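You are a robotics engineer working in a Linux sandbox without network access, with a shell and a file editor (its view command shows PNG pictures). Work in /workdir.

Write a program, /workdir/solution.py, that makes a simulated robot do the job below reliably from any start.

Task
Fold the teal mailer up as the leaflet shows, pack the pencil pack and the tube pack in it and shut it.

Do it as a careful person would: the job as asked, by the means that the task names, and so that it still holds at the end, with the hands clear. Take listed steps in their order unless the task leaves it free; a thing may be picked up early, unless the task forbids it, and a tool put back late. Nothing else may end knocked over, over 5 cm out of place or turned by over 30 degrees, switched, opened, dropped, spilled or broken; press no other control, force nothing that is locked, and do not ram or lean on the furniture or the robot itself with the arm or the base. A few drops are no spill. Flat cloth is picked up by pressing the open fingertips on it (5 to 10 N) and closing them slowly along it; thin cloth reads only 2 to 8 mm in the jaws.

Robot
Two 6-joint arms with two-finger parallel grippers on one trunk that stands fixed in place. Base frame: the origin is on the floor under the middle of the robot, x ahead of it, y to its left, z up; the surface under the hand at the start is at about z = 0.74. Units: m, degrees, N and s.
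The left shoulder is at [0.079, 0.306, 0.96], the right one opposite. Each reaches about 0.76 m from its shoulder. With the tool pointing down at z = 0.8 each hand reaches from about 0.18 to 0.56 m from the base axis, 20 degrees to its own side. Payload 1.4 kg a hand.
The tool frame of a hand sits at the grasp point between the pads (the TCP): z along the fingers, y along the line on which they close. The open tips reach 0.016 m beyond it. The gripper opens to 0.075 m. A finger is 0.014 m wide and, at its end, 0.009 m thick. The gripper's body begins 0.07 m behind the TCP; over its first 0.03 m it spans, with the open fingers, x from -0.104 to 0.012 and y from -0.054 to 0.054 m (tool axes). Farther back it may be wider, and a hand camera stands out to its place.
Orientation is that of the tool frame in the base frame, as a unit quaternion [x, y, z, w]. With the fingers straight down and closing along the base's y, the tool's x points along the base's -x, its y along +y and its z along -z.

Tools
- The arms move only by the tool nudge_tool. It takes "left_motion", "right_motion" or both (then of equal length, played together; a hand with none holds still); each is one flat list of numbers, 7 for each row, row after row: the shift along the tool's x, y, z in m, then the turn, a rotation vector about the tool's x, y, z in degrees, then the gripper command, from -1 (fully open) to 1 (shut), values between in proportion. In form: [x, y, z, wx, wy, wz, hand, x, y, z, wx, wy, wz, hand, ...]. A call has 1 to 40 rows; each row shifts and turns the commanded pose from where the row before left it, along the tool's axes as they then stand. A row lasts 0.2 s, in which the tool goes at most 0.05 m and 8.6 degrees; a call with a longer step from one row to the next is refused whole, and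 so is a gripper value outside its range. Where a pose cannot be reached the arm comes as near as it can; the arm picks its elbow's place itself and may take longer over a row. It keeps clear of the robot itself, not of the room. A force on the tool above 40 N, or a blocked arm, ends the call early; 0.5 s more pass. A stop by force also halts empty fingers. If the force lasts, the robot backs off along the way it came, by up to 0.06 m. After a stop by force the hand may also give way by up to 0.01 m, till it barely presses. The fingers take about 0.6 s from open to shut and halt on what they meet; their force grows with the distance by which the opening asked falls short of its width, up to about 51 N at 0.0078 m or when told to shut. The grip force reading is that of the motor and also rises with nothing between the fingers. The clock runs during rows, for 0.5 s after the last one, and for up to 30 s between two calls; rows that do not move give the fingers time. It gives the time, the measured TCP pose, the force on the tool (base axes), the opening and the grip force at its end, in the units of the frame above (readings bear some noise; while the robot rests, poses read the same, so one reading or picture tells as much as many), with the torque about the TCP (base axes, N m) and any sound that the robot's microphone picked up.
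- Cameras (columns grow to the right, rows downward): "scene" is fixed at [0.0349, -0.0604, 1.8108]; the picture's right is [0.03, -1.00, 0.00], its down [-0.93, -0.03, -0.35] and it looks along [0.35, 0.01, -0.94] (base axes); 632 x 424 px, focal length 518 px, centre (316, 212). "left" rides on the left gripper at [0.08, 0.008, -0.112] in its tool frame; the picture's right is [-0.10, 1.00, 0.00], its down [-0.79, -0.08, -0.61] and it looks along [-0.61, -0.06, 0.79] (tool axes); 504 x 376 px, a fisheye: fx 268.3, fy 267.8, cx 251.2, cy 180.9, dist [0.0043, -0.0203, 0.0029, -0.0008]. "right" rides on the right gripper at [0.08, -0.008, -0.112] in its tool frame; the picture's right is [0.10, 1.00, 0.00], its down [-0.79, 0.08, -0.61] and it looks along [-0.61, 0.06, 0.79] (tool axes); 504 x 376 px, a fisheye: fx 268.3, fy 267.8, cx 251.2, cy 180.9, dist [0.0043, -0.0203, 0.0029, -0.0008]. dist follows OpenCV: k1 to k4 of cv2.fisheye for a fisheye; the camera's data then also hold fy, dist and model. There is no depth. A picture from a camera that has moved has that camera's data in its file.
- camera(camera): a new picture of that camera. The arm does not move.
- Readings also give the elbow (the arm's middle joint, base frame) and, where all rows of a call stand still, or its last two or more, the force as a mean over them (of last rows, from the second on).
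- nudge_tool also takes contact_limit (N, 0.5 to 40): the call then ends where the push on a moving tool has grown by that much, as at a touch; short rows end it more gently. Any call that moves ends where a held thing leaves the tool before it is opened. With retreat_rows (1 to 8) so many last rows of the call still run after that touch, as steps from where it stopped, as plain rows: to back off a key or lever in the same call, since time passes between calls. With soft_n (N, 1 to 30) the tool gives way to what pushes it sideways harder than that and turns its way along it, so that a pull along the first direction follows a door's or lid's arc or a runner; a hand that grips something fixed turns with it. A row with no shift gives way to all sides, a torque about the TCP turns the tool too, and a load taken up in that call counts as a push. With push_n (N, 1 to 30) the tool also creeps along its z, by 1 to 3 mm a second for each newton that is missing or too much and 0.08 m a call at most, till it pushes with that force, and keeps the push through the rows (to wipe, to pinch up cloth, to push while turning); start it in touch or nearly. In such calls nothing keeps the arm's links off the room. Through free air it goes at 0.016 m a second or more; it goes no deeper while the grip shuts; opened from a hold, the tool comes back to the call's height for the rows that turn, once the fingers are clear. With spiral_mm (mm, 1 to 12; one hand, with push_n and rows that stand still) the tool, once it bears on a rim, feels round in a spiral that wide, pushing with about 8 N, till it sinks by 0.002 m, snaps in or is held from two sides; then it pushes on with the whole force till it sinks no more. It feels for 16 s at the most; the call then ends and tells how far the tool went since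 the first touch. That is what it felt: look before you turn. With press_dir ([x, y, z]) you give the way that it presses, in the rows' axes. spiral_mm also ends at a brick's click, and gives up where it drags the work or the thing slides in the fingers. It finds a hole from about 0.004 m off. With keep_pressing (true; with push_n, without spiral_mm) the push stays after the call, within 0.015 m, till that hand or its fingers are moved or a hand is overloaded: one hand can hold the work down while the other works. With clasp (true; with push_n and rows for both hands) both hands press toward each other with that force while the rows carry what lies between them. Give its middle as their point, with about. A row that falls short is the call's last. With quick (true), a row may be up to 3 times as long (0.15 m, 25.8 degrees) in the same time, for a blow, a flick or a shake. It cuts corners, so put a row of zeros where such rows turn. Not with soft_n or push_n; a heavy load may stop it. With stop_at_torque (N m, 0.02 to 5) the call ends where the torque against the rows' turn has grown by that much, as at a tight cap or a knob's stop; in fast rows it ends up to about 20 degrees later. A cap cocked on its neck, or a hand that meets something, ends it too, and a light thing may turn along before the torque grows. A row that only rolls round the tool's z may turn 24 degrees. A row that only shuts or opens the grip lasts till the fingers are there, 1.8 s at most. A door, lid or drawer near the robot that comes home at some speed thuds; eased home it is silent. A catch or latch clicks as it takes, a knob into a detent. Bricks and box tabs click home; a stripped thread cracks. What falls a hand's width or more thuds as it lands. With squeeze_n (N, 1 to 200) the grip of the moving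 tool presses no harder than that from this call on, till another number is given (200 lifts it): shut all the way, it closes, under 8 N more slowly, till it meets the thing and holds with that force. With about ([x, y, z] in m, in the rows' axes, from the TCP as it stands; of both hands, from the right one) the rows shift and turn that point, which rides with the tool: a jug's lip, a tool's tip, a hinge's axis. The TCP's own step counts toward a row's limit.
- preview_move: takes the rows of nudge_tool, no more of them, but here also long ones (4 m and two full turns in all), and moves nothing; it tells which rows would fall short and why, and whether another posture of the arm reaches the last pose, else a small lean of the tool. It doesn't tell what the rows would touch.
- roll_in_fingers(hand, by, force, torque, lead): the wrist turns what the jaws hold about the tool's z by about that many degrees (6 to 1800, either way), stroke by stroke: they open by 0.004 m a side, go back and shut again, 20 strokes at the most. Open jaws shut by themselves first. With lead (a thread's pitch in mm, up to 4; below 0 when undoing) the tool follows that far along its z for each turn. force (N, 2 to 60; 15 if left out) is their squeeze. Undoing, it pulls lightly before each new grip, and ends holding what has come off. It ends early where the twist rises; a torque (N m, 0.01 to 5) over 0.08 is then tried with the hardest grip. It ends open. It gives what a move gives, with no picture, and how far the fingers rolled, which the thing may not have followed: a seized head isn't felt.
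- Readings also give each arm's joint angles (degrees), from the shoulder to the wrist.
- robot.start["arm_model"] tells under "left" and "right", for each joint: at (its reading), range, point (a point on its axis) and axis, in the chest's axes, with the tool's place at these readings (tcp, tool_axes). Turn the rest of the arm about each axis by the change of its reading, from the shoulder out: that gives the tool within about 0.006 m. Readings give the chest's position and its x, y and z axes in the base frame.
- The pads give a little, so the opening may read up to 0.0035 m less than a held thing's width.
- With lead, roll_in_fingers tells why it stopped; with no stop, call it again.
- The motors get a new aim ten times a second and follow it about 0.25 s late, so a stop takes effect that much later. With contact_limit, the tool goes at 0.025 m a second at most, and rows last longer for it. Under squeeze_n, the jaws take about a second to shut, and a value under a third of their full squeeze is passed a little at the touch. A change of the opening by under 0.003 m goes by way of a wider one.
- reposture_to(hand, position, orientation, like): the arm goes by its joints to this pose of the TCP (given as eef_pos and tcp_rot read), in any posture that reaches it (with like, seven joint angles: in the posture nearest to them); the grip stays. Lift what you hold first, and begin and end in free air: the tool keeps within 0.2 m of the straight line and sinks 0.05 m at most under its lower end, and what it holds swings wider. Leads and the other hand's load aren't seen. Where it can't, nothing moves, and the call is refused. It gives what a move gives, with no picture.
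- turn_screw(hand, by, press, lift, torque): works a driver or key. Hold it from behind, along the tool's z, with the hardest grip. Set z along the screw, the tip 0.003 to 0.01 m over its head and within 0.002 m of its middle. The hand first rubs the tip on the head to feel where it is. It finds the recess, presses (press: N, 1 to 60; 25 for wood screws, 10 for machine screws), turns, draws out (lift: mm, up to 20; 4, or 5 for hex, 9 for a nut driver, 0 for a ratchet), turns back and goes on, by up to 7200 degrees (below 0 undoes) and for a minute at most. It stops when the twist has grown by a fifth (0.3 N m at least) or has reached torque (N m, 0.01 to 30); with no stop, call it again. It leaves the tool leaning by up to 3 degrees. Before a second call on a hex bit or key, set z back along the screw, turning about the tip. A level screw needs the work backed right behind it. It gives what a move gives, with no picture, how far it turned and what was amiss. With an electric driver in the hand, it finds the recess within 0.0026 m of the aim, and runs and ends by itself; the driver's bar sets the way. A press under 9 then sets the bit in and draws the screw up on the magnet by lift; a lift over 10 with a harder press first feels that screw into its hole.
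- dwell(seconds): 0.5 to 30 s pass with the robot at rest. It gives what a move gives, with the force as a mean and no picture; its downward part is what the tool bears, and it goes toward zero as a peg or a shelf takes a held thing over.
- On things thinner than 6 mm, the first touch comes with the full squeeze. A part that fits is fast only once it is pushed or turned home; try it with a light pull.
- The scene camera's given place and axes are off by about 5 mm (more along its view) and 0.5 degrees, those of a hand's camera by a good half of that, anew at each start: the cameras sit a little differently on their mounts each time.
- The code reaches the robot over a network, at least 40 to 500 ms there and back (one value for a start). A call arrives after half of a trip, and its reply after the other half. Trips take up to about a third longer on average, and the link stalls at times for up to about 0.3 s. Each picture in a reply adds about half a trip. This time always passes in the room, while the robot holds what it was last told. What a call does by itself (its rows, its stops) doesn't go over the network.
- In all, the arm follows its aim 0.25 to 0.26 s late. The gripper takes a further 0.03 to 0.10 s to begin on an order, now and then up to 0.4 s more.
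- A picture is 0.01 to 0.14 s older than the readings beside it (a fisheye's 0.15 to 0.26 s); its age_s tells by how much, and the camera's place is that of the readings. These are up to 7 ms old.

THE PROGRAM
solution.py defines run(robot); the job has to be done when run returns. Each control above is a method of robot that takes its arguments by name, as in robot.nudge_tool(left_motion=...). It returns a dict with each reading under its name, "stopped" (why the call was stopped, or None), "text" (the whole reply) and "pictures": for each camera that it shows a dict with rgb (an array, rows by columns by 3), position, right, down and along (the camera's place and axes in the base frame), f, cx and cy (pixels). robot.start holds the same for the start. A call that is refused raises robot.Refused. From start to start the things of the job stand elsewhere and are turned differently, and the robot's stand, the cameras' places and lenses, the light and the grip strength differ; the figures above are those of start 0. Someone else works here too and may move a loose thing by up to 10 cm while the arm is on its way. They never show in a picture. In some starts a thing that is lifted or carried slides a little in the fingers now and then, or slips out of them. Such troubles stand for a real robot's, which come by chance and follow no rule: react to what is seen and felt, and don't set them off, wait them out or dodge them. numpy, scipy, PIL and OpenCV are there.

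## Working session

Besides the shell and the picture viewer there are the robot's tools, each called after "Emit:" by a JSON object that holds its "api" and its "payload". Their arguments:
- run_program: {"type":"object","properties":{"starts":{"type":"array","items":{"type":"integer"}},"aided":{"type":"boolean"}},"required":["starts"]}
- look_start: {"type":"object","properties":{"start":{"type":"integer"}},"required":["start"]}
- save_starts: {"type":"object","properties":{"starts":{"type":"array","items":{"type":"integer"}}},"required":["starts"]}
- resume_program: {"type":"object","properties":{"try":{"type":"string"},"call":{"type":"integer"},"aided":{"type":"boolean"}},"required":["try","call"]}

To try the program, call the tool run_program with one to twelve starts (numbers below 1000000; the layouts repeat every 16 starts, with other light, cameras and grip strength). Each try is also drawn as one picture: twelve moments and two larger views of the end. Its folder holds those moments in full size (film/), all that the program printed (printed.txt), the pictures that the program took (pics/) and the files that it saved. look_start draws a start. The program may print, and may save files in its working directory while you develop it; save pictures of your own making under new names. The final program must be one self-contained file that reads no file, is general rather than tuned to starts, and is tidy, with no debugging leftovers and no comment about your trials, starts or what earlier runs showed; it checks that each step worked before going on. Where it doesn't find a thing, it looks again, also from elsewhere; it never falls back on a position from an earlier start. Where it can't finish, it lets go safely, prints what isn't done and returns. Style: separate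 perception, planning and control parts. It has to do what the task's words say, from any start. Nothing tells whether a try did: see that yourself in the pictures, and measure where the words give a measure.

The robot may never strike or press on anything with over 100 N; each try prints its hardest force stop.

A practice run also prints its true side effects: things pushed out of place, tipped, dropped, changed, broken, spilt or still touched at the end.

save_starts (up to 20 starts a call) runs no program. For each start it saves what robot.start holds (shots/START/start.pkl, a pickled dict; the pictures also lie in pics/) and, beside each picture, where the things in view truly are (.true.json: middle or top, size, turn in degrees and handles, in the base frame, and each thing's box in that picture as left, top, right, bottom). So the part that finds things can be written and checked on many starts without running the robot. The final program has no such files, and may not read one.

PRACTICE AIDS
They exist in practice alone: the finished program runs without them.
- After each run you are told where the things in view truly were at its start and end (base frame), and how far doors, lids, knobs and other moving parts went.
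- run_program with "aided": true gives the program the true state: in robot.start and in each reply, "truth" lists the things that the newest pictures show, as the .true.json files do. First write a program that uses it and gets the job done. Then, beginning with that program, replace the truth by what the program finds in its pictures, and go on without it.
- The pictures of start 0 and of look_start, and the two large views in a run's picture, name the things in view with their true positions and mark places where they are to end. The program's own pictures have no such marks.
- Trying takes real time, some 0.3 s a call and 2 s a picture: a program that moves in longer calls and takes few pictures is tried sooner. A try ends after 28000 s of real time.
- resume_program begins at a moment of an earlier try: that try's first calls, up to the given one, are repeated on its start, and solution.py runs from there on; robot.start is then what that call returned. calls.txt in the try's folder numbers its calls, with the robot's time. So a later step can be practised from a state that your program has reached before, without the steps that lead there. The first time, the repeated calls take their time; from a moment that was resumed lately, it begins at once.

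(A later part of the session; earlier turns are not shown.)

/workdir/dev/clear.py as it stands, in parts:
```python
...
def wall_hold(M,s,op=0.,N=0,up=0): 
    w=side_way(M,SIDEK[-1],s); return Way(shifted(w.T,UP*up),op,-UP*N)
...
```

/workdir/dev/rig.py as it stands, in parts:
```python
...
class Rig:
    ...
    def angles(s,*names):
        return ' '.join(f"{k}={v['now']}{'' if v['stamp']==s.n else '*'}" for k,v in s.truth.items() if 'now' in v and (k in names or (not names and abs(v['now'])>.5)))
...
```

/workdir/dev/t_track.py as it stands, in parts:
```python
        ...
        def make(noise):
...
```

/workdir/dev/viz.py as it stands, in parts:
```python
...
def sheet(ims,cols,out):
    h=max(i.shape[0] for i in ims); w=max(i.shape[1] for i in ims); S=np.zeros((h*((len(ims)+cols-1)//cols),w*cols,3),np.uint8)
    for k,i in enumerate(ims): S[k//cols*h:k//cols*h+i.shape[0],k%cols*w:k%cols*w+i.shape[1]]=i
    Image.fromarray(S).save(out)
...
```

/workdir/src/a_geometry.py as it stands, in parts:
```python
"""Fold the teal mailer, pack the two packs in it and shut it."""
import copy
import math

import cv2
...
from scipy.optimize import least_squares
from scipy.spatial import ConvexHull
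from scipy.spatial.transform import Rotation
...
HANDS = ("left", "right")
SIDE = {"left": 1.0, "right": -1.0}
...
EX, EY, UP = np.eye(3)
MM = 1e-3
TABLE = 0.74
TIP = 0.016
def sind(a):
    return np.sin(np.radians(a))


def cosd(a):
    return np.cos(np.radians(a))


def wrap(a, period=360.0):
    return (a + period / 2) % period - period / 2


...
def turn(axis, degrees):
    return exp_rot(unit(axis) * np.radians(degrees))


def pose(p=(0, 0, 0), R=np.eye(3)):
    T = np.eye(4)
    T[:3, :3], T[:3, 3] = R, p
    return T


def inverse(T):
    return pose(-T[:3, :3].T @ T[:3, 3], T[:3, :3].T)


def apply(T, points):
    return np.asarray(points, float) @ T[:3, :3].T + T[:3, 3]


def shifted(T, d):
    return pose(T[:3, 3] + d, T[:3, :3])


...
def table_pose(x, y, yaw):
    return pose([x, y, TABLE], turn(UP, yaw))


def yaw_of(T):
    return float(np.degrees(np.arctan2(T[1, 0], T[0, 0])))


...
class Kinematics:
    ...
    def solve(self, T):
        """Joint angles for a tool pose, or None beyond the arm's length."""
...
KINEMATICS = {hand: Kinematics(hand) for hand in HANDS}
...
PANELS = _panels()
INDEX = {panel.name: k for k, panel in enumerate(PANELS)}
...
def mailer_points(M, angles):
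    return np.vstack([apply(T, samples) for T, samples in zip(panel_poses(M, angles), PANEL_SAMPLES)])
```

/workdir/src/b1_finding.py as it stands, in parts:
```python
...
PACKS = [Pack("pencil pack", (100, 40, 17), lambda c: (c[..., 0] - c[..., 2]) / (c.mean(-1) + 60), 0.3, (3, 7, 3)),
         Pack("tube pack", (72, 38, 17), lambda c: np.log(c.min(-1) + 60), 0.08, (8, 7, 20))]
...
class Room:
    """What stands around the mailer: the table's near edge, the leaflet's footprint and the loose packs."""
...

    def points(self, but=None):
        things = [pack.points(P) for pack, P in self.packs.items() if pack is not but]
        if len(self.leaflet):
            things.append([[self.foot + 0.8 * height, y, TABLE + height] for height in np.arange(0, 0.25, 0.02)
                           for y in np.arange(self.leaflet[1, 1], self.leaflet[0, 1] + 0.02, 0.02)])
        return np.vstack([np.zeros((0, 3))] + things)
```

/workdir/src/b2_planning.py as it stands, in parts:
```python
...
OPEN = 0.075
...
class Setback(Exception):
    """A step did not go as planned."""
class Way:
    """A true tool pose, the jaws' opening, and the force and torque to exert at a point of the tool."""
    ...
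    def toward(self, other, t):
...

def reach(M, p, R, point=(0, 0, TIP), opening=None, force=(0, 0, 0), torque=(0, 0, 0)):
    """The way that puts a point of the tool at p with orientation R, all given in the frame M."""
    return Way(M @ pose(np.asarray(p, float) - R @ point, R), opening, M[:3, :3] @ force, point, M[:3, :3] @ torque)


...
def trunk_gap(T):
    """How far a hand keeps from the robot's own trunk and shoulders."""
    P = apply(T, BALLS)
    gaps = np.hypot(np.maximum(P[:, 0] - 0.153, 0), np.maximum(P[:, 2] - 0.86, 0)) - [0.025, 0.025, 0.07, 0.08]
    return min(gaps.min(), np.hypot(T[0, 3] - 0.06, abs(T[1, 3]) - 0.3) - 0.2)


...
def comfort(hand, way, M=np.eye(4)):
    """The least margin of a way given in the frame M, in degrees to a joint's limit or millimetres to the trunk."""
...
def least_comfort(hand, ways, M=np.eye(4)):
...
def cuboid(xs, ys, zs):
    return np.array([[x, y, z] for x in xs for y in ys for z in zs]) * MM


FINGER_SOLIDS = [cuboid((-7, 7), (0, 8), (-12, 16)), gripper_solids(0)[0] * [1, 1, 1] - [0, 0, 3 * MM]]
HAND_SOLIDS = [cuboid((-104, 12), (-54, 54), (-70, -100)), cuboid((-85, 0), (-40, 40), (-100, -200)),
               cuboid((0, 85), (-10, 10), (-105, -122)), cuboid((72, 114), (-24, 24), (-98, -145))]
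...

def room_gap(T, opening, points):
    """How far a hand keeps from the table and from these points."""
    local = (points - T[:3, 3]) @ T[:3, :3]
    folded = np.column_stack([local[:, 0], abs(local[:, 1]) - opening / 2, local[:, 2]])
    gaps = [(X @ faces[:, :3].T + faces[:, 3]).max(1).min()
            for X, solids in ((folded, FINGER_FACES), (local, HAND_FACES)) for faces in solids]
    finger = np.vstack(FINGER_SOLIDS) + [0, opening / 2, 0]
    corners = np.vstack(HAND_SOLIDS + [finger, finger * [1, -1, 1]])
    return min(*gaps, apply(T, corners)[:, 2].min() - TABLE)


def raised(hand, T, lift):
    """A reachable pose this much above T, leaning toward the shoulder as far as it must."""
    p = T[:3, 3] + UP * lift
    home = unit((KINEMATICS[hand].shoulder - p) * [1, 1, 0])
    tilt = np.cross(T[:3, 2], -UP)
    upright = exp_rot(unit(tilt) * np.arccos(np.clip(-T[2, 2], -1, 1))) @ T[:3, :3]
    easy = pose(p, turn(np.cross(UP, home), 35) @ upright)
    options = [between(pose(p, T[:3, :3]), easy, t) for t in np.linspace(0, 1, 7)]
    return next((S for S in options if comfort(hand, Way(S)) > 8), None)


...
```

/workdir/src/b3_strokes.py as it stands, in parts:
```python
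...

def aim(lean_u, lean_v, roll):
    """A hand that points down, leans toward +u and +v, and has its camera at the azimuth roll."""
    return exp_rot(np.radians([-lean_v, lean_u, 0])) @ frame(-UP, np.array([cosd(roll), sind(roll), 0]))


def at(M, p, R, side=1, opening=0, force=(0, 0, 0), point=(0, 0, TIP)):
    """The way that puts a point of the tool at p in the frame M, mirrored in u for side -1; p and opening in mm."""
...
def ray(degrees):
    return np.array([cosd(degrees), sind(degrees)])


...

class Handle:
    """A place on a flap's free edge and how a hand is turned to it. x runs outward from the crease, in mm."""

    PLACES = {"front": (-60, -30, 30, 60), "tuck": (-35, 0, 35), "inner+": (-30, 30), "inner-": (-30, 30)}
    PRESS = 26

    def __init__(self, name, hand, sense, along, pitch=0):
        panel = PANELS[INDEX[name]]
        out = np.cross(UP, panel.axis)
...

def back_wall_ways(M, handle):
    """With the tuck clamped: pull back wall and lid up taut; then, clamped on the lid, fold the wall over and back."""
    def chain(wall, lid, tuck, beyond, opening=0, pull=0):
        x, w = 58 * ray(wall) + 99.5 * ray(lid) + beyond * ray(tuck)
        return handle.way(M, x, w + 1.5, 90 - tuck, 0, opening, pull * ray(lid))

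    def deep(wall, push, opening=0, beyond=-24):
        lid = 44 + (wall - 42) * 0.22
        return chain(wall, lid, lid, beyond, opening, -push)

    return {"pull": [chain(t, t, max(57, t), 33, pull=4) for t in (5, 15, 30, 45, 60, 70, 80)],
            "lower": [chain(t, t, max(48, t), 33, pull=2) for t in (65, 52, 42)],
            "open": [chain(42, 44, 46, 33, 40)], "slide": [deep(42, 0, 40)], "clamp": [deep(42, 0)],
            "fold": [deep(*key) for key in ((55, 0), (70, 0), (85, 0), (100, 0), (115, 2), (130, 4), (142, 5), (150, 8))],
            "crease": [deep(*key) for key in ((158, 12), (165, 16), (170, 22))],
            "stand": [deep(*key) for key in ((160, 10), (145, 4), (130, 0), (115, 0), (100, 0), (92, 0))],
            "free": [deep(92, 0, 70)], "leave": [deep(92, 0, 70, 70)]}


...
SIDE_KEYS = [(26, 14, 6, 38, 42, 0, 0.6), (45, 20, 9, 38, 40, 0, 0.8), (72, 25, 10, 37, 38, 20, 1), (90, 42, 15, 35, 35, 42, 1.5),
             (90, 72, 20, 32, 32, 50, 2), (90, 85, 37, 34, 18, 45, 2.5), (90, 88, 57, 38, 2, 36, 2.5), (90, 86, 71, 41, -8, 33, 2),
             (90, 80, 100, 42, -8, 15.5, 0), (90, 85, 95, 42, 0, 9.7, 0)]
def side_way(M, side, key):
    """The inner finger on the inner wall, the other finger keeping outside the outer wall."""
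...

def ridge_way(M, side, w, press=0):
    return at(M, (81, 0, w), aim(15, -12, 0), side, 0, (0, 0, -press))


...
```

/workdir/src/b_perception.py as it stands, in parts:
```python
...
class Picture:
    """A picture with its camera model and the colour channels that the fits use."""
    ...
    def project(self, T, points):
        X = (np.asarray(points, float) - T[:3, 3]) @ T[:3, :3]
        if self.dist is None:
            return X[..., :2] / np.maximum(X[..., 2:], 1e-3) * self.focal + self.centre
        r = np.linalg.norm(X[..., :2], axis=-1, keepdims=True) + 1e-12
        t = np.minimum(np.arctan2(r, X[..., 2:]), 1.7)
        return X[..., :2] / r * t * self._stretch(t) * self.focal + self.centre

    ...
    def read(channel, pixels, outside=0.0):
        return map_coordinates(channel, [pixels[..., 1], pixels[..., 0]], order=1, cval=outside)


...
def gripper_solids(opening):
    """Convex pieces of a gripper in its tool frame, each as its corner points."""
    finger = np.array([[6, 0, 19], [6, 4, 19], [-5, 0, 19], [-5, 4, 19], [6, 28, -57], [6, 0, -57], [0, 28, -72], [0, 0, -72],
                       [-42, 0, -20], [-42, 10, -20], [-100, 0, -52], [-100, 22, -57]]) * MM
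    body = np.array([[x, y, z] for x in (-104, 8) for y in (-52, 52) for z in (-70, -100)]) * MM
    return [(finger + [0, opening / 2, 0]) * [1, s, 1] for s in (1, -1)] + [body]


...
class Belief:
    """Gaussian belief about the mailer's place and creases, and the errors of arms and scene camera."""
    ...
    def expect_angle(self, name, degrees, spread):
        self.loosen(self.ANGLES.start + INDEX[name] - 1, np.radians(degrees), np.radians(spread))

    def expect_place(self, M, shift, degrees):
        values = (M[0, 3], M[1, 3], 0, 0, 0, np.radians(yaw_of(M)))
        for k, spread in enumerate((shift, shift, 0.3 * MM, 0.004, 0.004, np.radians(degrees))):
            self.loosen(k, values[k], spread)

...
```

```bash
cd /workdir && python - <<'E'
s=open('src/b3_strokes.py').read()
a=s.index('class Handle:'); b=s.index('def back_wall_ways')
s=s[:a]+'''def rest_angle(peak):
    """Where a crease springs back to from this angle."""
    return max(0.6 * (peak - 14), 0.0)


class Handle:
    """A place on a flap's free edge and how a hand is turned to it. x runs outward from the crease, in mm."""

    PRESS, HEEL, STANDING = 26, -45.5, 36

    def __init__(self, name, hand, sense, along, pitch=0):
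        panel = PANELS[INDEX[name]]
        out = np.cross(UP, panel.axis)
        self.name, self.hand, self.sense, self.along, self.pitch = name, hand, sense, along, pitch
        self.length = ((panel.outline - panel.hinge) @ out).max() / MM
        self.frame = pose(panel.hinge + panel.axis * along * MM, np.column_stack([out, -panel.axis, UP]))
        self.lift = 48 if name == "tuck" else 40

    def way(self, M, x, w, lean, offset=0, opening=0, force=(0, 0)):
        """The fingertips' middle, or a point offset outward from it, at x and w; the hand leans outward."""
        R = aim(lean, 0, -90 * self.sense) @ turn(EY, self.pitch)
        return at(M @ self.frame, (x, 0, w), R, 1, opening, (force[0], 0, force[1]), (0, -self.sense * offset * MM, TIP))

    def where(self, M, T, offset):
        return apply(inverse(M @ self.frame) @ T, [0, -self.sense * offset * MM, TIP])[::2] / MM

    def held(self, M, angle, depth, opening=0, up=0, press=0):
        x, w = (self.length - depth) * ray(angle)
        return self.way(M, x, w + 1.5 + up, 90 - angle, 0, opening, (0, -press))

    def astride_edge(self, M, w, press=0, x=None):
        """Open jaws, the inner finger over the flap's root and the outer one just beyond its edge."""
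        return self.way(M, self.length - 77 if x is None else x, w, 2.5, self.HEEL, 75, (0, -press))

    def pinch_ways(self, M):
        """The extremes of a pinch: one finger presses beside the crease while the other lifts the edge."""
        tipped = [self.way(M, self.length - 77, 0, -lean, self.HEEL, 75, (0, -self.PRESS)) for lean in (self.lift, self.lift / 2)]
        return [self.astride_edge(M, 70), self.astride_edge(M, 0, self.PRESS)] + tipped

    def entry(self, M, angle, depth, standing):
        """The ways by which the jaws close on a standing flap from above, or on a low one from beyond its edge."""
        if standing:
            x, w = (self.length - depth / 2) * cosd(angle), (self.length - depth) * sind(angle)
            astride = self.way(M, x, w, 2, 0, 24).toward(self.held(M, 88, depth, 24), 0.3)
            return {"near": [self.way(M, x, w + 45, 2, 0, 40)], "astride": [self.way(M, x, w, 2, 0, 40)],
                    "close": [astride, self.held(M, 88, depth, 12), self.held(M, 88, depth)]}
        x, w = self.length * ray(angle) + [8.3 - 0.62 * depth, -6.9 - 0.79 * depth]
        w = max(w, 5.5)
        return {"near": [self.way(M, x + 30, w + up, 38, 26, 36) for up in (50, 10)],
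                "astride": [self.way(M, x + out, w, 38, 26, 36) for out in (25, 0)],
                "close": [self.way(M, x, w + 2, 38, 13, 10), self.held(M, 57, depth, 5), self.held(M, 62, depth)]}


'''+s[b:]
s=s.replace('''def ridge_way(''','''def wall_hold(M, side, opening, up=0, press=0):
    """Jaws astride a finished side wall."""
    return Way(shifted(side_way(M, side, SIDE_KEYS[-1]).T, UP * up * MM), opening * MM, -UP * press)


def ridge_way(''')
s=s.replace('''def aim(lean_u''','''def perch(hand, x=0.30, y=0.27, z=0.99, roll=25):
    """Open jaws high over the table, the camera looking ahead and inward."""
    return Way(pose([x, y * SIDE[hand], z], aim(0, 0, 180 - roll * SIDE[hand])), OPEN)


PERCHES = [(), (0.40, 0.16, 0.95, 0), (0.42, 0.40, 0.95, -10), (0.27, 0.16, 0.97, 60)]


def aim(lean_u''')
open('src/b3_strokes.py','w').write(s)
E
cat > src/b4_plans.py <<'E'
from b3_strokes import *

HOME = np.eye(4)
DEPTH = 18


class Stations:
    """Where the mailer lies for each part of the work; for side 1 the right hand folds the long walls."""

    def __init__(self, room, side):
        def ahead(wish, clearance):
            return min(max(wish, room.edge + 0.08), room.foot - clearance)

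        self.side = side
        self.front = table_pose(ahead(0.36, 0.225), -0.10 * side, -90 - 85 * side)
        self.back = table_pose(ahead(0.38, 0.225), -0.03 * side, -90 - 90 * side)
        self.sides = table_pose(ahead(0.40, 0.22), 0, -90)
        self.lid = table_pose(ahead(0.395, 0.22), 0.025, -100)


def apart(A, B):
    """The distance and the turn between two poses on the table."""
    return np.linalg.norm(A[:2, 3] - B[:2, 3]), abs(wrap(yaw_of(A) - yaw_of(B)))


def slide(M, goal, shape, room):
    """Poses along the table from M to the goal that keep a mailer of this shape off the leaflet."""
    distance, degrees = apart(M, goal)
    count, poses = max(int(distance / 0.03), int(degrees / 10)) + 1, []
    for t in np.arange(1, count + 1) / count:
        S = table_pose(*(M[:2, 3] * (1 - t) + goal[:2, 3] * t), yaw_of(M) + t * wrap(yaw_of(goal) - yaw_of(M)))
        beyond = (shape @ S[0, :3] - 0.8 * shape[:, 2]).max() + S[0, 3] - room.foot + 0.012
        poses.append(shifted(S, -EX * max(beyond, 0)))
    return poses


class Hop:
    """One carry of the mailer by a flap, which is first pinched up if it lies flat."""

    def __init__(self, pinch, handle, standing, angle, path, margin):
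        self.pinch, self.handle, self.standing, self.angle, self.path, self.margin = pinch, handle, standing, angle, path, margin


class Porter:
    """Plans how the mailer is carried to a goal by its flaps, in one hop or by way of a second hold."""

    PLACES = {"front": (-60, -30, 30, 60), "tuck": (-35, 0, 35), "inner+": (-30, 0, 30), "inner-": (-30, 0, 30)}
    COST = {"front": 0.0, "tuck": 0.4, "inner+": 0.5, "inner-": 0.5}

    def __init__(self, belief, room):
        self.room, self.leaflet, self.ways = room, room.points(), {}
        self.angles = {name: belief.angle(name) for name in self.PLACES} if belief.angle("back") < 20 else {"front": belief.angle("front")}
        self.places = self.PLACES if len(self.angles) > 1 else {"front": (-30, 30)}
        self.shape = apply(inverse(belief.place()), belief.points())
        self.handles = {name: [Handle(name, hand, sense, along, pitch) for hand in HANDS for sense in (1, -1)
                               for along in self.places[name] for pitch in (-20, 0, 20)] for name in self.angles}

    def margin(self, handle, M, make, *settings):
        key = (handle, make.__name__, settings)
        if key not in self.ways:
            ways = make(HOME, *settings)
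            self.ways[key] = sum(ways.values(), []) if isinstance(ways, dict) else ways if isinstance(ways, list) else [ways]
        return least_comfort(handle.hand, self.ways[key], M)

    def pinch(self, name, M):
        """The best handle for pinching a flap up with both fingers over the table, and its margin."""
        def margin(handle):
            tips = apply(M @ handle.frame, np.array([[handle.length - 77, 0, 0], [handle.length + 14, 0, 0]]) * MM)[:, 0]
            support = min(tips.min() - self.room.edge, self.room.foot - 0.02 - tips.max()) / MM
            return support if support < 0 else min(support, self.margin(handle, M, handle.pinch_ways))

        return max(((margin(handle), handle) for handle in self.handles[name] if handle.pitch == 0), key=lambda option: option[0])

    def holds(self, name, angle, M):
        """The ways to get hold of a flap at M, as hops that go nowhere yet."""
        margin, pinch = self.pinch(name, M) if angle < 14 else (90, None)
        standing, angle = angle >= Handle.STANDING, round(angle) if angle >= 14 else 25
        hops = [Hop(pinch, handle, standing, held, [], min(margin, self.margin(handle, M, handle.entry, angle, DEPTH, standing)))
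                for handle in self.handles[name] * (margin > 0) for held in ((88,) if standing or name == "front" else (62, 88))]
        return [hop for hop in hops if hop.margin > 0]

    def along(self, hop, path):
        margin = hop.margin
        for M in path[::-2]:
            margin = min(margin, self.margin(hop.handle, M, hop.handle.held, hop.angle, DEPTH))
            if margin < 0:
                break
        return Hop(hop.pinch, hop.handle, hop.standing, hop.angle, path, margin)

    def cost(self, hop, onward=90):
        margin = min(hop.margin, onward)
        strain = 0.3 * (hop.handle.name != "front" and hop.angle > 62) + abs(hop.handle.pitch) / 200
        return self.COST[hop.handle.name] + strain + 8 / (min(margin, 25) + 1) if margin > 2 else np.inf

    def stopovers(self, M, goal):
        turn_by = wrap(yaw_of(goal) - yaw_of(M))
        for yaw in yaw_of(M) + np.sign(turn_by) * np.arange(0, abs(turn_by) + 1, 15):
            for x in (0.35, 0.39, 0.43, 0.47):
                for y in (-0.15, -0.075, 0, 0.075, 0.15):
                    path = slide(M, table_pose(x, y, yaw), self.shape, self.room)
                    points = apply(path[-1], self.shape)[:, 0]
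                    if points.mean() > self.room.edge + 0.05 and points.min() > 0.12:
                        yield path

    def plan(self, M, goals):
        """The cheapest first hop, and the goal that it leads to."""
        holds = [hop for name, angle in self.angles.items() for hop in self.holds(name, angle, M)]
        options = []
        for goal in goals:
            path = slide(M, goal, self.shape, self.room)
            hops = [self.along(hop, path) for hop in holds]
            options += [(self.cost(hop) + (hop.handle.name != "front"), hop, goal) for hop in hops if hop.handle.name == "front"]
        if min((option[0] for option in options), default=np.inf) > 1.3:
            for goal in goals:
                for path in self.stopovers(M, goal):
                    hops = [hop for hop in (self.along(hop, path) for hop in holds) if hop.margin > 2]
                    rest = slide(path[-1], goal, self.shape, self.room)
                    for by_front in {hop.handle.name == "front" for hop in hops}:
                        second = self.holds("front", 45 if by_front else self.angles["front"], path[-1])
                        onward = max((self.along(hop, rest).margin for hop in second), default=0)
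                        further = 0 if onward > 2 else 3 + apart(path[-1], goal)[1] / 30
                        options += [(1 + further + len(path) / 100 + self.cost(hop, 90 if further else onward), hop, goal)
                                    for hop in hops if (hop.handle.name == "front") == by_front]
        for cost, hop, goal in sorted(options, key=lambda option: option[0]):
            if cost < np.inf and self.clear(hop, M):
                return hop, goal
        raise Setback("no hand can carry the mailer from where it lies")

    def clear(self, hop, M):
        leaflet = self.room.leaflet_points()
        ways = hop.handle.entry(M, 45 if hop.standing else 25, DEPTH, hop.standing)["near"]
        ways += [hop.handle.held(S, hop.angle, DEPTH) for S in hop.path] + (hop.pinch.pinch_ways(M) if hop.pinch else [])
        return all(thing_gap(way.T, way.opening, leaflet) > 0.01 for way in ways)


def working_area(M, path, stations, room):
    """Points on the table that the mailer and the fingers will pass over."""
    flat = mailer_points(HOME, np.zeros(len(PANELS) - 1))[::3]
    cross = np.vstack([flat[abs(flat[:, 1]) < 0.06], cuboid((-245, 245), (-30, 0, 30), (0,))])
    poses = [M] + path + slide(path[-1], stations.front, flat, room) + slide(stations.front, stations.back, flat, room)
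    areas = [apply(S, flat) for S in poses] + [apply(stations.back, cuboid((-40, 0, 40), (300,), (0,)))]
    return np.vstack(areas + [apply(S, cross) for S in slide(stations.back, stations.sides, cross, room)])[:, :2]


def distance_to(area, pack, P):
    return cKDTree(area).query(pack.points(P)[:, :2])[0].min()


def parking_places(pack, P, area, room):
    """Places on the pack's side of the table, clear of the area and handy for its hand, the best first."""
    side = np.sign(P[1, 3]) or 1
    taken = np.vstack([area, room.points(but=pack)[:, :2]])
    places = [table_pose(x, y * side, yaw) for x in np.arange(max(room.edge + 0.08, 0.34), 0.56, 0.04)
              for y in (0.26, 0.31, 0.36, 0.41, 0.46) for yaw in (0, 45, 90, 135)]
    tree = cKDTree(taken)

    def merit(Q):
        gap = tree.query(pack.points(Q)[:, :2])[0].min()
        return 8 * min(gap, 0.06) - np.hypot(Q[0, 3] - 0.42, abs(Q[1, 3]) - 0.33)

    return sorted(places, key=merit, reverse=True)[:12]


class Transfer:
    """A hand's pose on a pack, in the pack's frame, and where it sets the pack down."""

    def __init__(self, hand, pick, place, pitch, margin):
        self.hand, self.pick, self.place, self.pitch, self.margin = hand, pick, place, pitch, margin


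def plan_transfer(pack, P, places, points, opening, awkward=False):
    """The best way to move a pack to one of the places; awkward grips, askew or off its middle, only if allowed."""
    def margin(hand, T, width):
        least = min(comfort(hand, Way(T)), comfort(hand, Way(shifted(T, UP * 0.07))), 25)
        return least if least < 3 else min(least, 2 * thing_gap(T, width, points) / MM)

    options = []
    for hand, roll, pitch, skew, along in itertools.product(
            HANDS, (0, 180), (-25, -10, 0, 10, 25), (0, -15, 15, -30, 30)[:1 + 4 * awkward], (0, -0.25, 0.25)[:1 + 2 * awkward]):
        R = aim(0, 0, roll) @ turn(EY, pitch)
        grip = pose([along * pack.size[0], 0, 0.006 + 0.007 * sind(abs(pitch))] - R[:, 2] * TIP, R)
        pick = pose(R=turn(UP, skew)) @ grip
        first = margin(hand, P @ pick, opening)
        strain = abs(pitch) / 10 + abs(skew) / 3 + 16 * abs(along)
        for rank, half_turn in itertools.product(range(len(places) * (first > 3)), (0, 180)):
            place = places[rank] @ pose(R=turn(UP, half_turn)) @ grip
            if KINEMATICS[hand].margin(place) > 3:
                options.append((first - strain - rank / 2, Transfer(hand, pick, place, pitch, first)))
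    best, best_score = None, -np.inf
    for bound, transfer in sorted(options, key=lambda option: -option[0]):
        if bound < best_score:
            break
        second = margin(transfer.hand, transfer.place, pack.size[1] + 0.008)
        score = bound - max(transfer.margin - second, 0)
        if second > 3 and score > best_score:
            best, best_score = transfer, score
    return best
E
python - <<'E'
s=open('/workdir/src/b2_planning.py').read()
a=s.index('def room_gap'); b=s.index('def raised')
s=s[:a]+'''def thing_gap(T, opening, points):
    """How far a hand keeps from these points."""
    local = (points - T[:3, 3]) @ T[:3, :3]
    local = np.vstack([local[np.linalg.norm(local + [0, 0, 0.08], axis=1) < 0.22], [0, 0, 0.1]])
    folded = np.column_stack([local[:, 0], abs(local[:, 1]) - opening / 2, local[:, 2]])
    return min((X @ faces[:, :3].T + faces[:, 3]).max(1).min()
               for X, solids in ((folded, FINGER_FACES), (local, HAND_FACES)) for faces in solids)


def room_gap(T, opening, points):
    """How far a hand keeps from the table and from these points."""
    finger = np.vstack(FINGER_SOLIDS) + [0, opening / 2, 0]
    corners = np.vstack(HAND_SOLIDS + [finger, finger * [1, -1, 1]])
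    return min(thing_gap(T, opening, points), apply(T, corners)[:, 2].min() - TABLE)


'''+s[b:]
s=s.replace('gripper_solids(0)[0] * [1, 1, 1] - [0, 0, 3 * MM]','gripper_solids(0)[0] - [0, 0, 3 * MM]')
a=s.index('def reach('); b=s.index('BALLS =')
s=s[:a]+s[b:]
open('/workdir/src/b2_planning.py','w').write(s)
s=open('/workdir/src/b1_finding.py').read()
a=s.index('    def points(self, but=None):')
s=s[:a]+'''    def leaflet_points(self):
        ys = np.arange(self.leaflet[1, 1], self.leaflet[0, 1] + 0.02, 0.02) if len(self.leaflet) else []
        return np.reshape([[self.foot + 0.8 * up, y, TABLE + up] for up in np.arange(0, 0.25, 0.02) for y in ys], (-1, 3))

    def points(self, but=None):
        return np.vstack([self.leaflet_points()] + [pack.points(P) for pack, P in self.packs.items() if pack is not but])
'''
open('/workdir/src/b1_finding.py','w').write(s)
s=open('/workdir/src/a_geometry.py').read()
s=s.replace('import copy\nimport math','import copy\nimport itertools\nimport math').replace('import ConvexHull','import ConvexHull, cKDTree')
open('/workdir/src/a_geometry.py','w').write(s)
s=open('/workdir/src/b4_plans.py').read()
s=s.replace('self.room, self.leaflet, self.ways = room, room.points(), {}','self.room, self.ways = room, {}')
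open('/workdir/src/b4_plans.py','w').write(s)
E
cat > dev/t_plan.py <<'E'
import sys,time; sys.path.insert(0,'/workdir/src')
from b4_plans import *
LAY={0:(.343,-.154,-101,.24,.67),1:(.432,.087,-90,.30,.72),2:(.414,0,67,.20,.60),3:(.352,0,-92,.25,.66),4:(.532,-.037,60,.25,.70),5:(.521,-.236,157,.31,.71),6:(.419,-.023,-88,.24,.66),7:(.317,.066,-131,.16,.59),8:(.302,-.113,-81,.20,.64),9:(.497,.101,-133,.30,.73),10:(.434,.147,-73,.25,.66),11:(.42,-.096,-115,.29,.70),12:(.364,-.069,-70,.24,.65),13:(.47,-.169,135,.30,.72),14:(.467,-.059,139,.26,.67),15:(.437,-.029,108,.18,.61)}
PK={0:((.491,.234,89),(.56,-.453,-72)),1:((.622,.324,5),(.609,-.161,160)),2:((.414,.299,69),(.459,-.219,69)),3:((.392,.351,69),(.495,-.21,126)),4:((.551,.3,153),(.566,-.289,9)),5:((.375,.171,87),(.605,-.475,69)),6:((.596,.212,-102),(.58,-.294,-120)),7:((.396,.304,31),(.466,-.244,23)),8:((.283,.226,-61),(.562,-.282,-2)),9:((.546,.373,124),(.508,-.16,-11)),10:((.55,.419,118),(.585,-.052,-85)),11:((.562,.269,-137),(.618,-.369,166)),12:((.457,.299,68),(.619,-.341,-15)),13:((.485,.175,-83),(.61,-.422,-37)),14:((.339,.201,-173),(.526,-.356,163)),15:((.243,.261,123),(.362,-.258,140))}
fm=lambda M:'(%.2f %.2f %.0f)'%(M[0,3],M[1,3],yaw_of(M))
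fh=lambda h:'-' if h is None else '%s %s s%d a%d p%d'%(h.name,h.hand[0],h.sense,h.along,h.pitch)
def setup(k):
    x,y,yaw,edge,foot=LAY[k]; room=Room(); room.edge,room.foot=edge,foot; room.leaflet=np.array([[a,b] for a in (foot,foot+.2) for b in (y+.3,y-.3)])
    room.packs={p:table_pose(*P) for p,P in zip(PACKS,PK[k])}; b=Belief(); b.expect_place(table_pose(x,y,yaw),.001,1); return room,b
if __name__=='__main__':
  for k in map(int,sys.argv[1:]):
    room,b=setup(k); S=[Stations(room,s) for s in (1,-1)]; t=time.time(); print(k,fm(b.place()))
    try:
      for n in range(4):
        M=b.place(); hop,goal=Porter(b,room).plan(M,[s.front for s in S]); S=[s for s in S if s.front is goal]
        print('   pinch',fh(hop.pinch),'| hold',fh(hop.handle),hop.angle,'->',fm(hop.path[-1]),'m%.0f'%hop.margin,'t%.0f'%(time.time()-t))
        area=working_area(M,hop.path,S[0],room)
        for p,P in list(room.packs.items()):
            if distance_to(area,p,P)<.025:
                pl=parking_places(p,P,area,room); pts=np.vstack([b.points(),room.points(p)]); tr=plan_transfer(p,P,pl,pts,.07) or plan_transfer(p,P,pl,pts,.07,True)
                print('      park',p.name,'%.0f'%(distance_to(area,p,P)*1e3),tr and (tr.hand,tr.pitch,fm(tr.place),round(tr.margin)))
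                if tr: room.packs[p]=table_pose(*tr.place[:2,3],yaw_of(tr.place))
        b.expect_place(hop.path[-1],.001,1); b.expect_angle(hop.handle.name,rest_angle(hop.angle),1)
        if hop.handle.name=='front' and apart(hop.path[-1],goal)[0]<.015 and apart(hop.path[-1],goal)[1]<3: break
    except Setback as e: print('   FAIL',e)
E
export OMP_NUM_THREADS=1; (python dev/t_plan.py 0 1 2 3 4 5 6 7 > tmp/a.txt 2>&1 &  python dev/t_plan.py 8 9 10 11 12 13 14 15 > tmp/b.txt 2>&1; wait); cat tmp/a.txt tmp/b.txt
```

```text
0 (0.34 -0.15 -101)
Traceback (most recent call last):
  File "/workdir/dev/t_plan.py", line 15, in <module>
    M=b.place(); hop,goal=Porter(b,room).plan(M,[s.front for s in S]); S=[s for s in S if s.front is goal]
                          ~~~~~~~~~~~~~~~~~~~^^^^^^^^^^^^^^^^^^^^^^^^
  File "/workdir/src/b4_plans.py", line 107, in plan
    holds = [hop for name, angle in self.angles.items() for hop in self.holds(name, angle, M)]
                                                                   ~~~~~~~~~~^^^^^^^^^^^^^^^^
  File "/workdir/src/b4_plans.py", line 79, in holds
    for handle in self.handles[name] * (margin > 0) for held in ((88,) if standing or name == "front" else (62, 88))]
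                  ~~~~~~~~~~~~~~~~~~~^~~~~~~~~~~~~~
TypeError: can't multiply sequence by non-int of type 'numpy.bool'
8 (0.30 -0.11 -81)
Traceback (most recent call last):
  File "/workdir/dev/t_plan.py", line 15, in <module>
    M=b.place(); hop,goal=Porter(b,room).plan(M,[s.front for s in S]); S=[s for s in S if s.front is goal]
                          ~~~~~~~~~~~~~~~~~~~^^^^^^^^^^^^^^^^^^^^^^^^
  File "/workdir/src/b4_plans.py", line 107, in plan
    holds = [hop for name, angle in self.angles.items() for hop in self.holds(name, angle, M)]
                                                                   ~~~~~~~~~~^^^^^^^^^^^^^^^^
  File "/workdir/src/b4_plans.py", line 79, in holds
    for handle in self.handles[name] * (margin > 0) for held in ((88,) if standing or name == "front" else (62, 88))]
                  ~~~~~~~~~~~~~~~~~~~^~~~~~~~~~~~~~
TypeError: can't multiply sequence by non-int of type 'numpy.bool'
```

```bash
cd /workdir && python - <<'E'
s=open('/workdir/src/b4_plans.py').read()
s=s.replace('''        standing, angle = angle >= Handle.STANDING''','''        if margin <= 0:
            return []
        standing, angle = angle >= Handle.STANDING''').replace('self.handles[name] * (margin > 0) for','self.handles[name] for')
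s=s.replace('range(len(places) * (first > 3))','range(len(places) if first > 3 else 0)')
open('/workdir/src/b4_plans.py','w').write(s)
E
export OMP_NUM_THREADS=1; (python dev/t_plan.py 0 1 2 3 4 5 6 7 > tmp/a.txt 2>&1 &  python dev/t_plan.py 8 9 10 11 12 13 14 15 > tmp/b.txt 2>&1; wait); cat tmp/a.txt tmp/b.txt
```

```text
0 (0.34 -0.15 -101)
   pinch inner+ r s1 a-30 p0 | hold inner+ r s1 a-30 p0 62 -> (0.39 -0.15 -131) m27 t9
      park pencil pack 1 ('left', 0, '(0.42 0.36 180)', 25)
   pinch front r s-1 a-30 p0 | hold front r s-1 a30 p0 88 -> (0.36 -0.10 -175) m25 t10
1 (0.43 0.09 -90)
   pinch inner- l s-1 a-30 p0 | hold inner- l s-1 a0 p0 62 -> (0.43 0.07 -45) m22 t5
      park pencil pack 8 ('left', -25, '(0.41 0.46 180)', 25)
      park tube pack 3 ('right', -25, '(0.41 -0.36 180)', 17)
   pinch front l s1 a30 p0 | hold front r s1 a30 p0 88 -> (0.38 0.10 -5) m21 t5
2 (0.41 0.00 67)
   pinch inner+ l s-1 a-30 p0 | hold inner+ l s-1 a-30 p-20 62 -> (0.35 -0.07 37) m28 t6
      park pencil pack 1 ('left', 0, '(0.42 0.46 180)', 25)
      park tube pack 1 ('right', 0, '(0.42 -0.36 180)', 25)
   pinch front r s1 a30 p0 | hold front r s1 a-60 p-20 88 -> (0.36 0.10 -5) m35 t7
3 (0.35 0.00 -92)
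   pinch inner- l s-1 a-30 p0 | hold inner- l s-1 a0 p0 62 -> (0.42 0.00 -47) m21 t8
      park pencil pack 1 ('left', 0, '(0.42 0.46 180)', 25)
      park tube pack 2 ('right', 0, '(0.42 -0.36 180)', 25)
   pinch front l s1 a60 p0 | hold front r s1 a-30 p0 88 -> (0.36 0.10 -5) m25 t8
4 (0.53 -0.04 60)
   FAIL no hand can carry the mailer from where it lies
5 (0.52 -0.24 157)
   pinch tuck r s1 a35 p0 | hold tuck r s1 a35 p0 62 -> (0.47 -0.15 172) m20 t3
      park pencil pack 1 ('left', 0, '(0.43 0.36 180)', 25)
   pinch front r s-1 a-60 p0 | hold front l s-1 a-60 p0 88 -> (0.39 -0.10 -175) m21 t4
6 (0.42 -0.02 -88)
   pinch inner+ r s1 a30 p0 | hold inner+ r s1 a-30 p0 62 -> (0.39 -0.15 -133) m18 t8
      park pencil pack 9 ('left', -25, '(0.39 0.36 180)', 25)
      park tube pack 1 ('right', -25, '(0.37 -0.46 180)', 25)
   pinch front r s-1 a-30 p0 | hold front r s-1 a30 p0 88 -> (0.36 -0.10 -175) m27 t8
7 (0.32 0.07 -131)
   pinch inner- l s-1 a-30 p0 | hold inner- l s-1 a-30 p-20 62 -> (0.37 0.00 -146) m18 t4
      park pencil pack 17 ('left', 0, '(0.42 0.36 180)', 22)
      park tube pack 1 ('right', -10, '(0.50 -0.41 -135)', 25)
   pinch front r s-1 a-30 p0 | hold front l s-1 a30 p0 88 -> (0.36 -0.10 -175) m25 t5
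8 (0.30 -0.11 -81)
   pinch inner+ r s1 a-30 p0 | hold inner+ r s1 a-30 p0 62 -> (0.39 -0.15 -126) m24 t8
      park tube pack 1 ('right', -10, '(0.42 -0.46 180)', 24)
   pinch front r s-1 a-60 p0 | hold front r s-1 a60 p0 88 -> (0.36 -0.10 -175) m25 t9
9 (0.50 0.10 -133)
   pinch inner+ l s1 a30 p0 | hold inner+ r s1 a-30 p0 62 -> (0.47 -0.07 -148) m23 t6
      park tube pack 0 ('right', -10, '(0.42 -0.46 180)', 25)
   pinch front r s-1 a-60 p0 | hold front l s-1 a-60 p0 88 -> (0.38 -0.10 -175) m29 t7
10 (0.43 0.15 -73)
   pinch front l s1 a60 p0 | hold front l s1 a-60 p0 88 -> (0.36 -0.10 -175) m4 t11
      park tube pack 1 ('right', -25, '(0.48 -0.43 -135)', 11)
11 (0.42 -0.10 -115)
   pinch front r s-1 a-30 p0 | hold front l s-1 a30 p0 88 -> (0.37 -0.10 -175) m5 t0
12 (0.36 -0.07 -70)
   pinch inner+ r s1 a30 p0 | hold inner+ r s1 a30 p-20 62 -> (0.39 0.00 -40) m24 t9
      park pencil pack 2 ('left', 0, '(0.42 0.46 180)', 25)
   pinch front l s1 a30 p0 | hold front r s1 a-30 p0 88 -> (0.36 0.10 -5) m25 t10
13 (0.47 -0.17 135)
   pinch inner+ r s-1 a30 p0 | hold inner+ r s-1 a0 p0 62 -> (0.43 -0.15 150) m17 t6
      park pencil pack 1 ('left', 0, '(0.42 0.36 180)', 25)
   pinch front r s-1 a-60 p0 | hold front l s-1 a-30 p-20 88 -> (0.38 -0.10 -175) m25 t6
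14 (0.47 -0.06 139)
   pinch inner+ r s-1 a-30 p0 | hold inner+ l s-1 a30 p0 62 -> (0.43 0.00 139) m19 t6
      park pencil pack 0 ('left', 0, '(0.42 0.36 180)', 25)
   pinch front l s-1 a-60 p0 | hold front l s-1 a-30 p-20 88 -> (0.36 -0.10 -175) m19 t6
15 (0.44 -0.03 108)
   pinch inner- r s1 a30 p0 | hold inner- r s1 a30 p-20 62 -> (0.39 0.00 138) m28 t5
      park tube pack 1 ('right', 0, '(0.42 -0.46 180)', 25)
   pinch front l s-1 a-60 p0 | hold front l s-1 a30 p-20 88 -> (0.36 -0.10 -175) m27 t5
```

```bash
cd /workdir && cat > tmp/d.py <<'E'
import sys; sys.path.insert(0,'/workdir/dev')
from t_plan import *
for k in (4,10,11):
  room,b=setup(k); P=Porter(b,room); M=b.place(); print(k)
  for n in P.angles:
    m,h=P.pinch(n,M); H=sorted(P.holds(n,25,M),key=lambda h:-h.margin); print('  ',n,'pinch %.0f'%m,fh(h),[('%.0f'%x.margin,fh(x.handle),x.angle) for x in H[:4:2]])
    if m<10: print('      ',[round(comfort(h.hand,w,M)) for w in h.pinch_ways(HOME)])
E
python tmp/d.py
```

```text
4
   front pinch -17 front r s-1 a60 p0 []
       [-17, -17, -22, -21]
   tuck pinch -56 tuck r s1 a-35 p0 [('21', 'tuck l s-1 a35 p20', 62), ('18', 'tuck l s-1 a0 p20', 62)]
       [-56, -56, -24, -42]
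   inner+ pinch -47 inner+ l s1 a-30 p0 []
       [-47, -47, -61, -55]
   inner- pinch -8 inner- r s-1 a30 p0 [('54', 'inner- r s1 a0 p0', 62), ('53', 'inner- r s1 a-30 p0', 62)]
       [-8, -8, -6, -1]
10
   front pinch 4 front l s1 a60 p0 [('33', 'front l s1 a-60 p0', 88), ('30', 'front l s1 a30 p20', 88)]
       [47, 46, 4, 33]
   tuck pinch -46 tuck l s1 a-35 p0 []
       [-90, -90, 11, 9]
   inner+ pinch -0 inner+ l s-1 a30 p0 [('52', 'inner+ r s1 a0 p-20', 62), ('52', 'inner+ r s1 a30 p-20', 62)]
       [0, 0, -3, -3]
   inner- pinch 26 inner- l s-1 a-30 p0 [('46', 'inner- l s-1 a30 p-20', 62), ('42', 'inner- l s-1 a-30 p0', 62)]
11
   front pinch 5 front r s-1 a-30 p0 [('40', 'front r s-1 a60 p0', 88), ('30', 'front r s-1 a30 p0', 88)]
       [41, 54, 7, 33]
   tuck pinch -3 tuck l s1 a-35 p0 []
       [-90, -90, 6, -90]
   inner+ pinch 15 inner+ r s1 a0 p0 [('49', 'inner+ r s1 a-30 p0', 62), ('36', 'inner+ r s1 a0 p0', 62)]
   inner- pinch -59 inner- l s1 a-30 p0 [('48', 'inner- l s-1 a-30 p-20', 62), ('46', 'inner- l s-1 a0 p-20', 62)]
       [-59, -59, -36, -49]
```

```bash
cd /workdir && cat > tmp/d.py <<'E'
import sys; sys.path.insert(0,'/workdir/dev')
from t_plan import *
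np.set_printoptions(precision=2,suppress=True,linewidth=200)
room,b=setup(4); M=b.place()
for n,h,s,a in (('inner-','right',1,30),('inner-','right',1,-30),('inner-','right',-1,30),('inner-','left',1,30),('inner-','left',-1,30),('tuck','left',-1,35),('tuck','left',1,35),('tuck','left',-1,-35),('tuck','right',1,-35)):
    H=Handle(n,h,s,a); print(n,h,s,a)
    for w in H.pinch_ways(HOME)[1:3]:
        T=M@w.T; q=KINEMATICS[h].solve(T); print('   ',T[:3,3],None if q is None else np.degrees(q).round(),'trunk %.0f'%(trunk_gap(T)*1e3),'c %.0f'%comfort(h,w,M))
E
python tmp/d.py
```

```text
inner- right 1 30
    [ 0.42 -0.18  0.75] [14. 44. 98. 36. 88. 44.] trunk 157 c 51
    [ 0.43 -0.16  0.78] None trunk 194 c -90
inner- right 1 -30
    [ 0.47 -0.21  0.75] [ 8. 52. 82. 44. 88. 38.] trunk 209 c 44
    [ 0.48 -0.19  0.78] None trunk 234 c -90
inner- right -1 30
    [ 0.42 -0.18  0.75] [  24.   34.  116.   27.   89. -126.] trunk 148 c -8
    [ 0.43 -0.16  0.78] [  34.   70.   54.   94.  106. -111.] trunk 190 c -6
inner- left 1 30
    [ 0.42 -0.18  0.75] None trunk 157 c -90
    [ 0.43 -0.16  0.78] None trunk 194 c -90
inner- left -1 30
    [ 0.42 -0.18  0.75] None trunk 148 c -90
    [ 0.43 -0.16  0.78] [  42.   67.   56.   48.   51. -165.] trunk 190 c -47
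tuck left -1 35
    [0.35 0.11 0.75] [ 26.  34. 117.  27.  90.  86.] trunk 123 c 32
    [0.37 0.09 0.78] None trunk 176 c -90
tuck left 1 35
    [0.35 0.11 0.75] [ 41.  35. 116.  27.  90. -79.] trunk 100 c 39
    [0.37 0.09 0.78] None trunk 176 c -90
tuck left -1 -35
    [0.32 0.05 0.75] [ 38.  34. 116.  27.  90.  98.] trunk 89 c 20
    [0.34 0.03 0.78] None trunk 156 c -90
tuck right 1 -35
    [0.32 0.05 0.75] [ 54.  41. 103.  35.  92. 174.] trunk 65 c -56
    [0.34 0.03 0.78] [ 33.  61.  74.  73.  49. 142.] trunk 150 c -24
```

```bash
cd /workdir && python - <<'E'
s=open('/workdir/src/b3_strokes.py').read()
s=s.replace('''    def way(self, M, x, w, lean, offset=0, opening=0, force=(0, 0)):
        """The fingertips' middle, or a point offset outward from it, at x and w; the hand leans outward."""
        R = aim(lean, 0, -90 * self.sense) @ turn(EY, self.pitch)
''','''    def way(self, M, x, w, lean, offset=0, opening=0, force=(0, 0), pitched=1.0):
        """The fingertips' middle, or a point offset outward from it, at x and w; the hand leans outward."""
        R = aim(lean, 0, -90 * self.sense) @ turn(EY, self.pitch * pitched)
''')
a=s.index('    def astride_edge'); b=s.index('    def entry')
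s=s[:a]+'''    def pinching(self, M, x, w, lift=0.0, press=0, heel=HEEL, opening=75):
        """The inner finger's heel on the flap's root; the hand tips inward about it by this share of the lift."""
        return self.way(M, x, w, 2.5 - lift * (self.lift + 2.5), heel, opening, (0, -press), lift ** 2)

    def pinch_ways(self, M):
        """The extremes of a pinch: one finger presses beside the crease while the other lifts the edge."""
        return [self.pinching(M, self.root, 60)] + [self.pinching(M, self.root, 0, lift, self.PRESS) for lift in (1, 0, 0.5, 0.75)]

'''+s[b:]
s=s.replace('''        self.lift = 48 if name == "tuck" else 40
''','''        self.root, self.lift = self.length - 77, 48 if name == "tuck" else 40
''')
open('/workdir/src/b3_strokes.py','w').write(s)
s=open('/workdir/src/b4_plans.py').read()
s=s.replace('[[handle.length - 77, 0, 0]','[[handle.root, 0, 0]')
s=s.replace('''            return support if support < 0 else min(support, self.margin(handle, M, handle.pinch_ways))

        return max(((margin(handle), handle) for handle in self.handles[name] if handle.pitch == 0), key=lambda option: option[0])
''','''            least = support if support < 0 else min(support, self.margin(handle, M, handle.pinch_ways))
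            return min(least, 10 + least / 100) if handle.pitch else least

        return max(((margin(handle), handle) for handle in self.handles[name]), key=lambda option: option[0])
''')
s=s.replace('8 / (min(margin, 25) + 1) if margin > 2 else np.inf','8 / min(margin - 1, 25) if margin > 2 else np.inf')
open('/workdir/src/b4_plans.py','w').write(s)
E
export OMP_NUM_THREADS=1; (python dev/t_plan.py 4 10 > tmp/a.txt 2>&1 &  python dev/t_plan.py 11 15 > tmp/b.txt 2>&1; wait); cat tmp/a.txt tmp/b.txt
python - <<'E'
import sys; sys.path.insert(0,'/workdir/dev')
from viz import *
from b1_finding import *
import pickle
ims=[]
for k in (1,2,4,5,7,9,10,15):
    s=pickle.load(open(f'/workdir/shots/{k}/start.pkl','rb')); p=Picture(s['pictures']['scene']); im=p.rgb.copy()
    for y in (-.5,.5): cv2.polylines(im,[p.project(p.given,[[.3,y,TABLE],[.6,y,TABLE]]).astype(np.int32)],False,(255,0,0),2)
    ims.append(cv2.resize(im,None,fx=.55,fy=.55,interpolation=cv2.INTER_AREA))
sheet(ims,4,'/workdir/tmp/w.png')
E
```

```text
4 (0.53 -0.04 60)
   pinch tuck r s-1 a-35 p-20 | hold tuck l s-1 a35 p0 62 -> (0.43 -0.07 45) m10 t15
   pinch front r s1 a60 p0 | hold front r s1 a30 p-20 88 -> (0.36 0.10 -5) m12 t16
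10 (0.43 0.15 -73)
   pinch front l s1 a60 p-20 | hold front l s1 a-60 p0 88 -> (0.36 0.10 -5) m10 t1
      park pencil pack 25 ('left', -25, '(0.41 0.46 180)', 23)
      park tube pack 2 ('right', -25, '(0.40 -0.36 180)', 11)
11 (0.42 -0.10 -115)
   pinch front r s-1 a30 p-20 | hold front r s-1 a30 p0 88 -> (0.37 -0.10 -175) m10 t1
15 (0.44 -0.03 108)
   pinch inner- r s1 a30 p0 | hold inner- r s1 a30 p-20 62 -> (0.39 0.00 138) m28 t17
      park tube pack 1 ('right', 0, '(0.42 -0.46 180)', 25)
   pinch front l s-1 a-60 p0 | hold front l s-1 a30 p-20 88 -> (0.36 -0.10 -175) m27 t18
```

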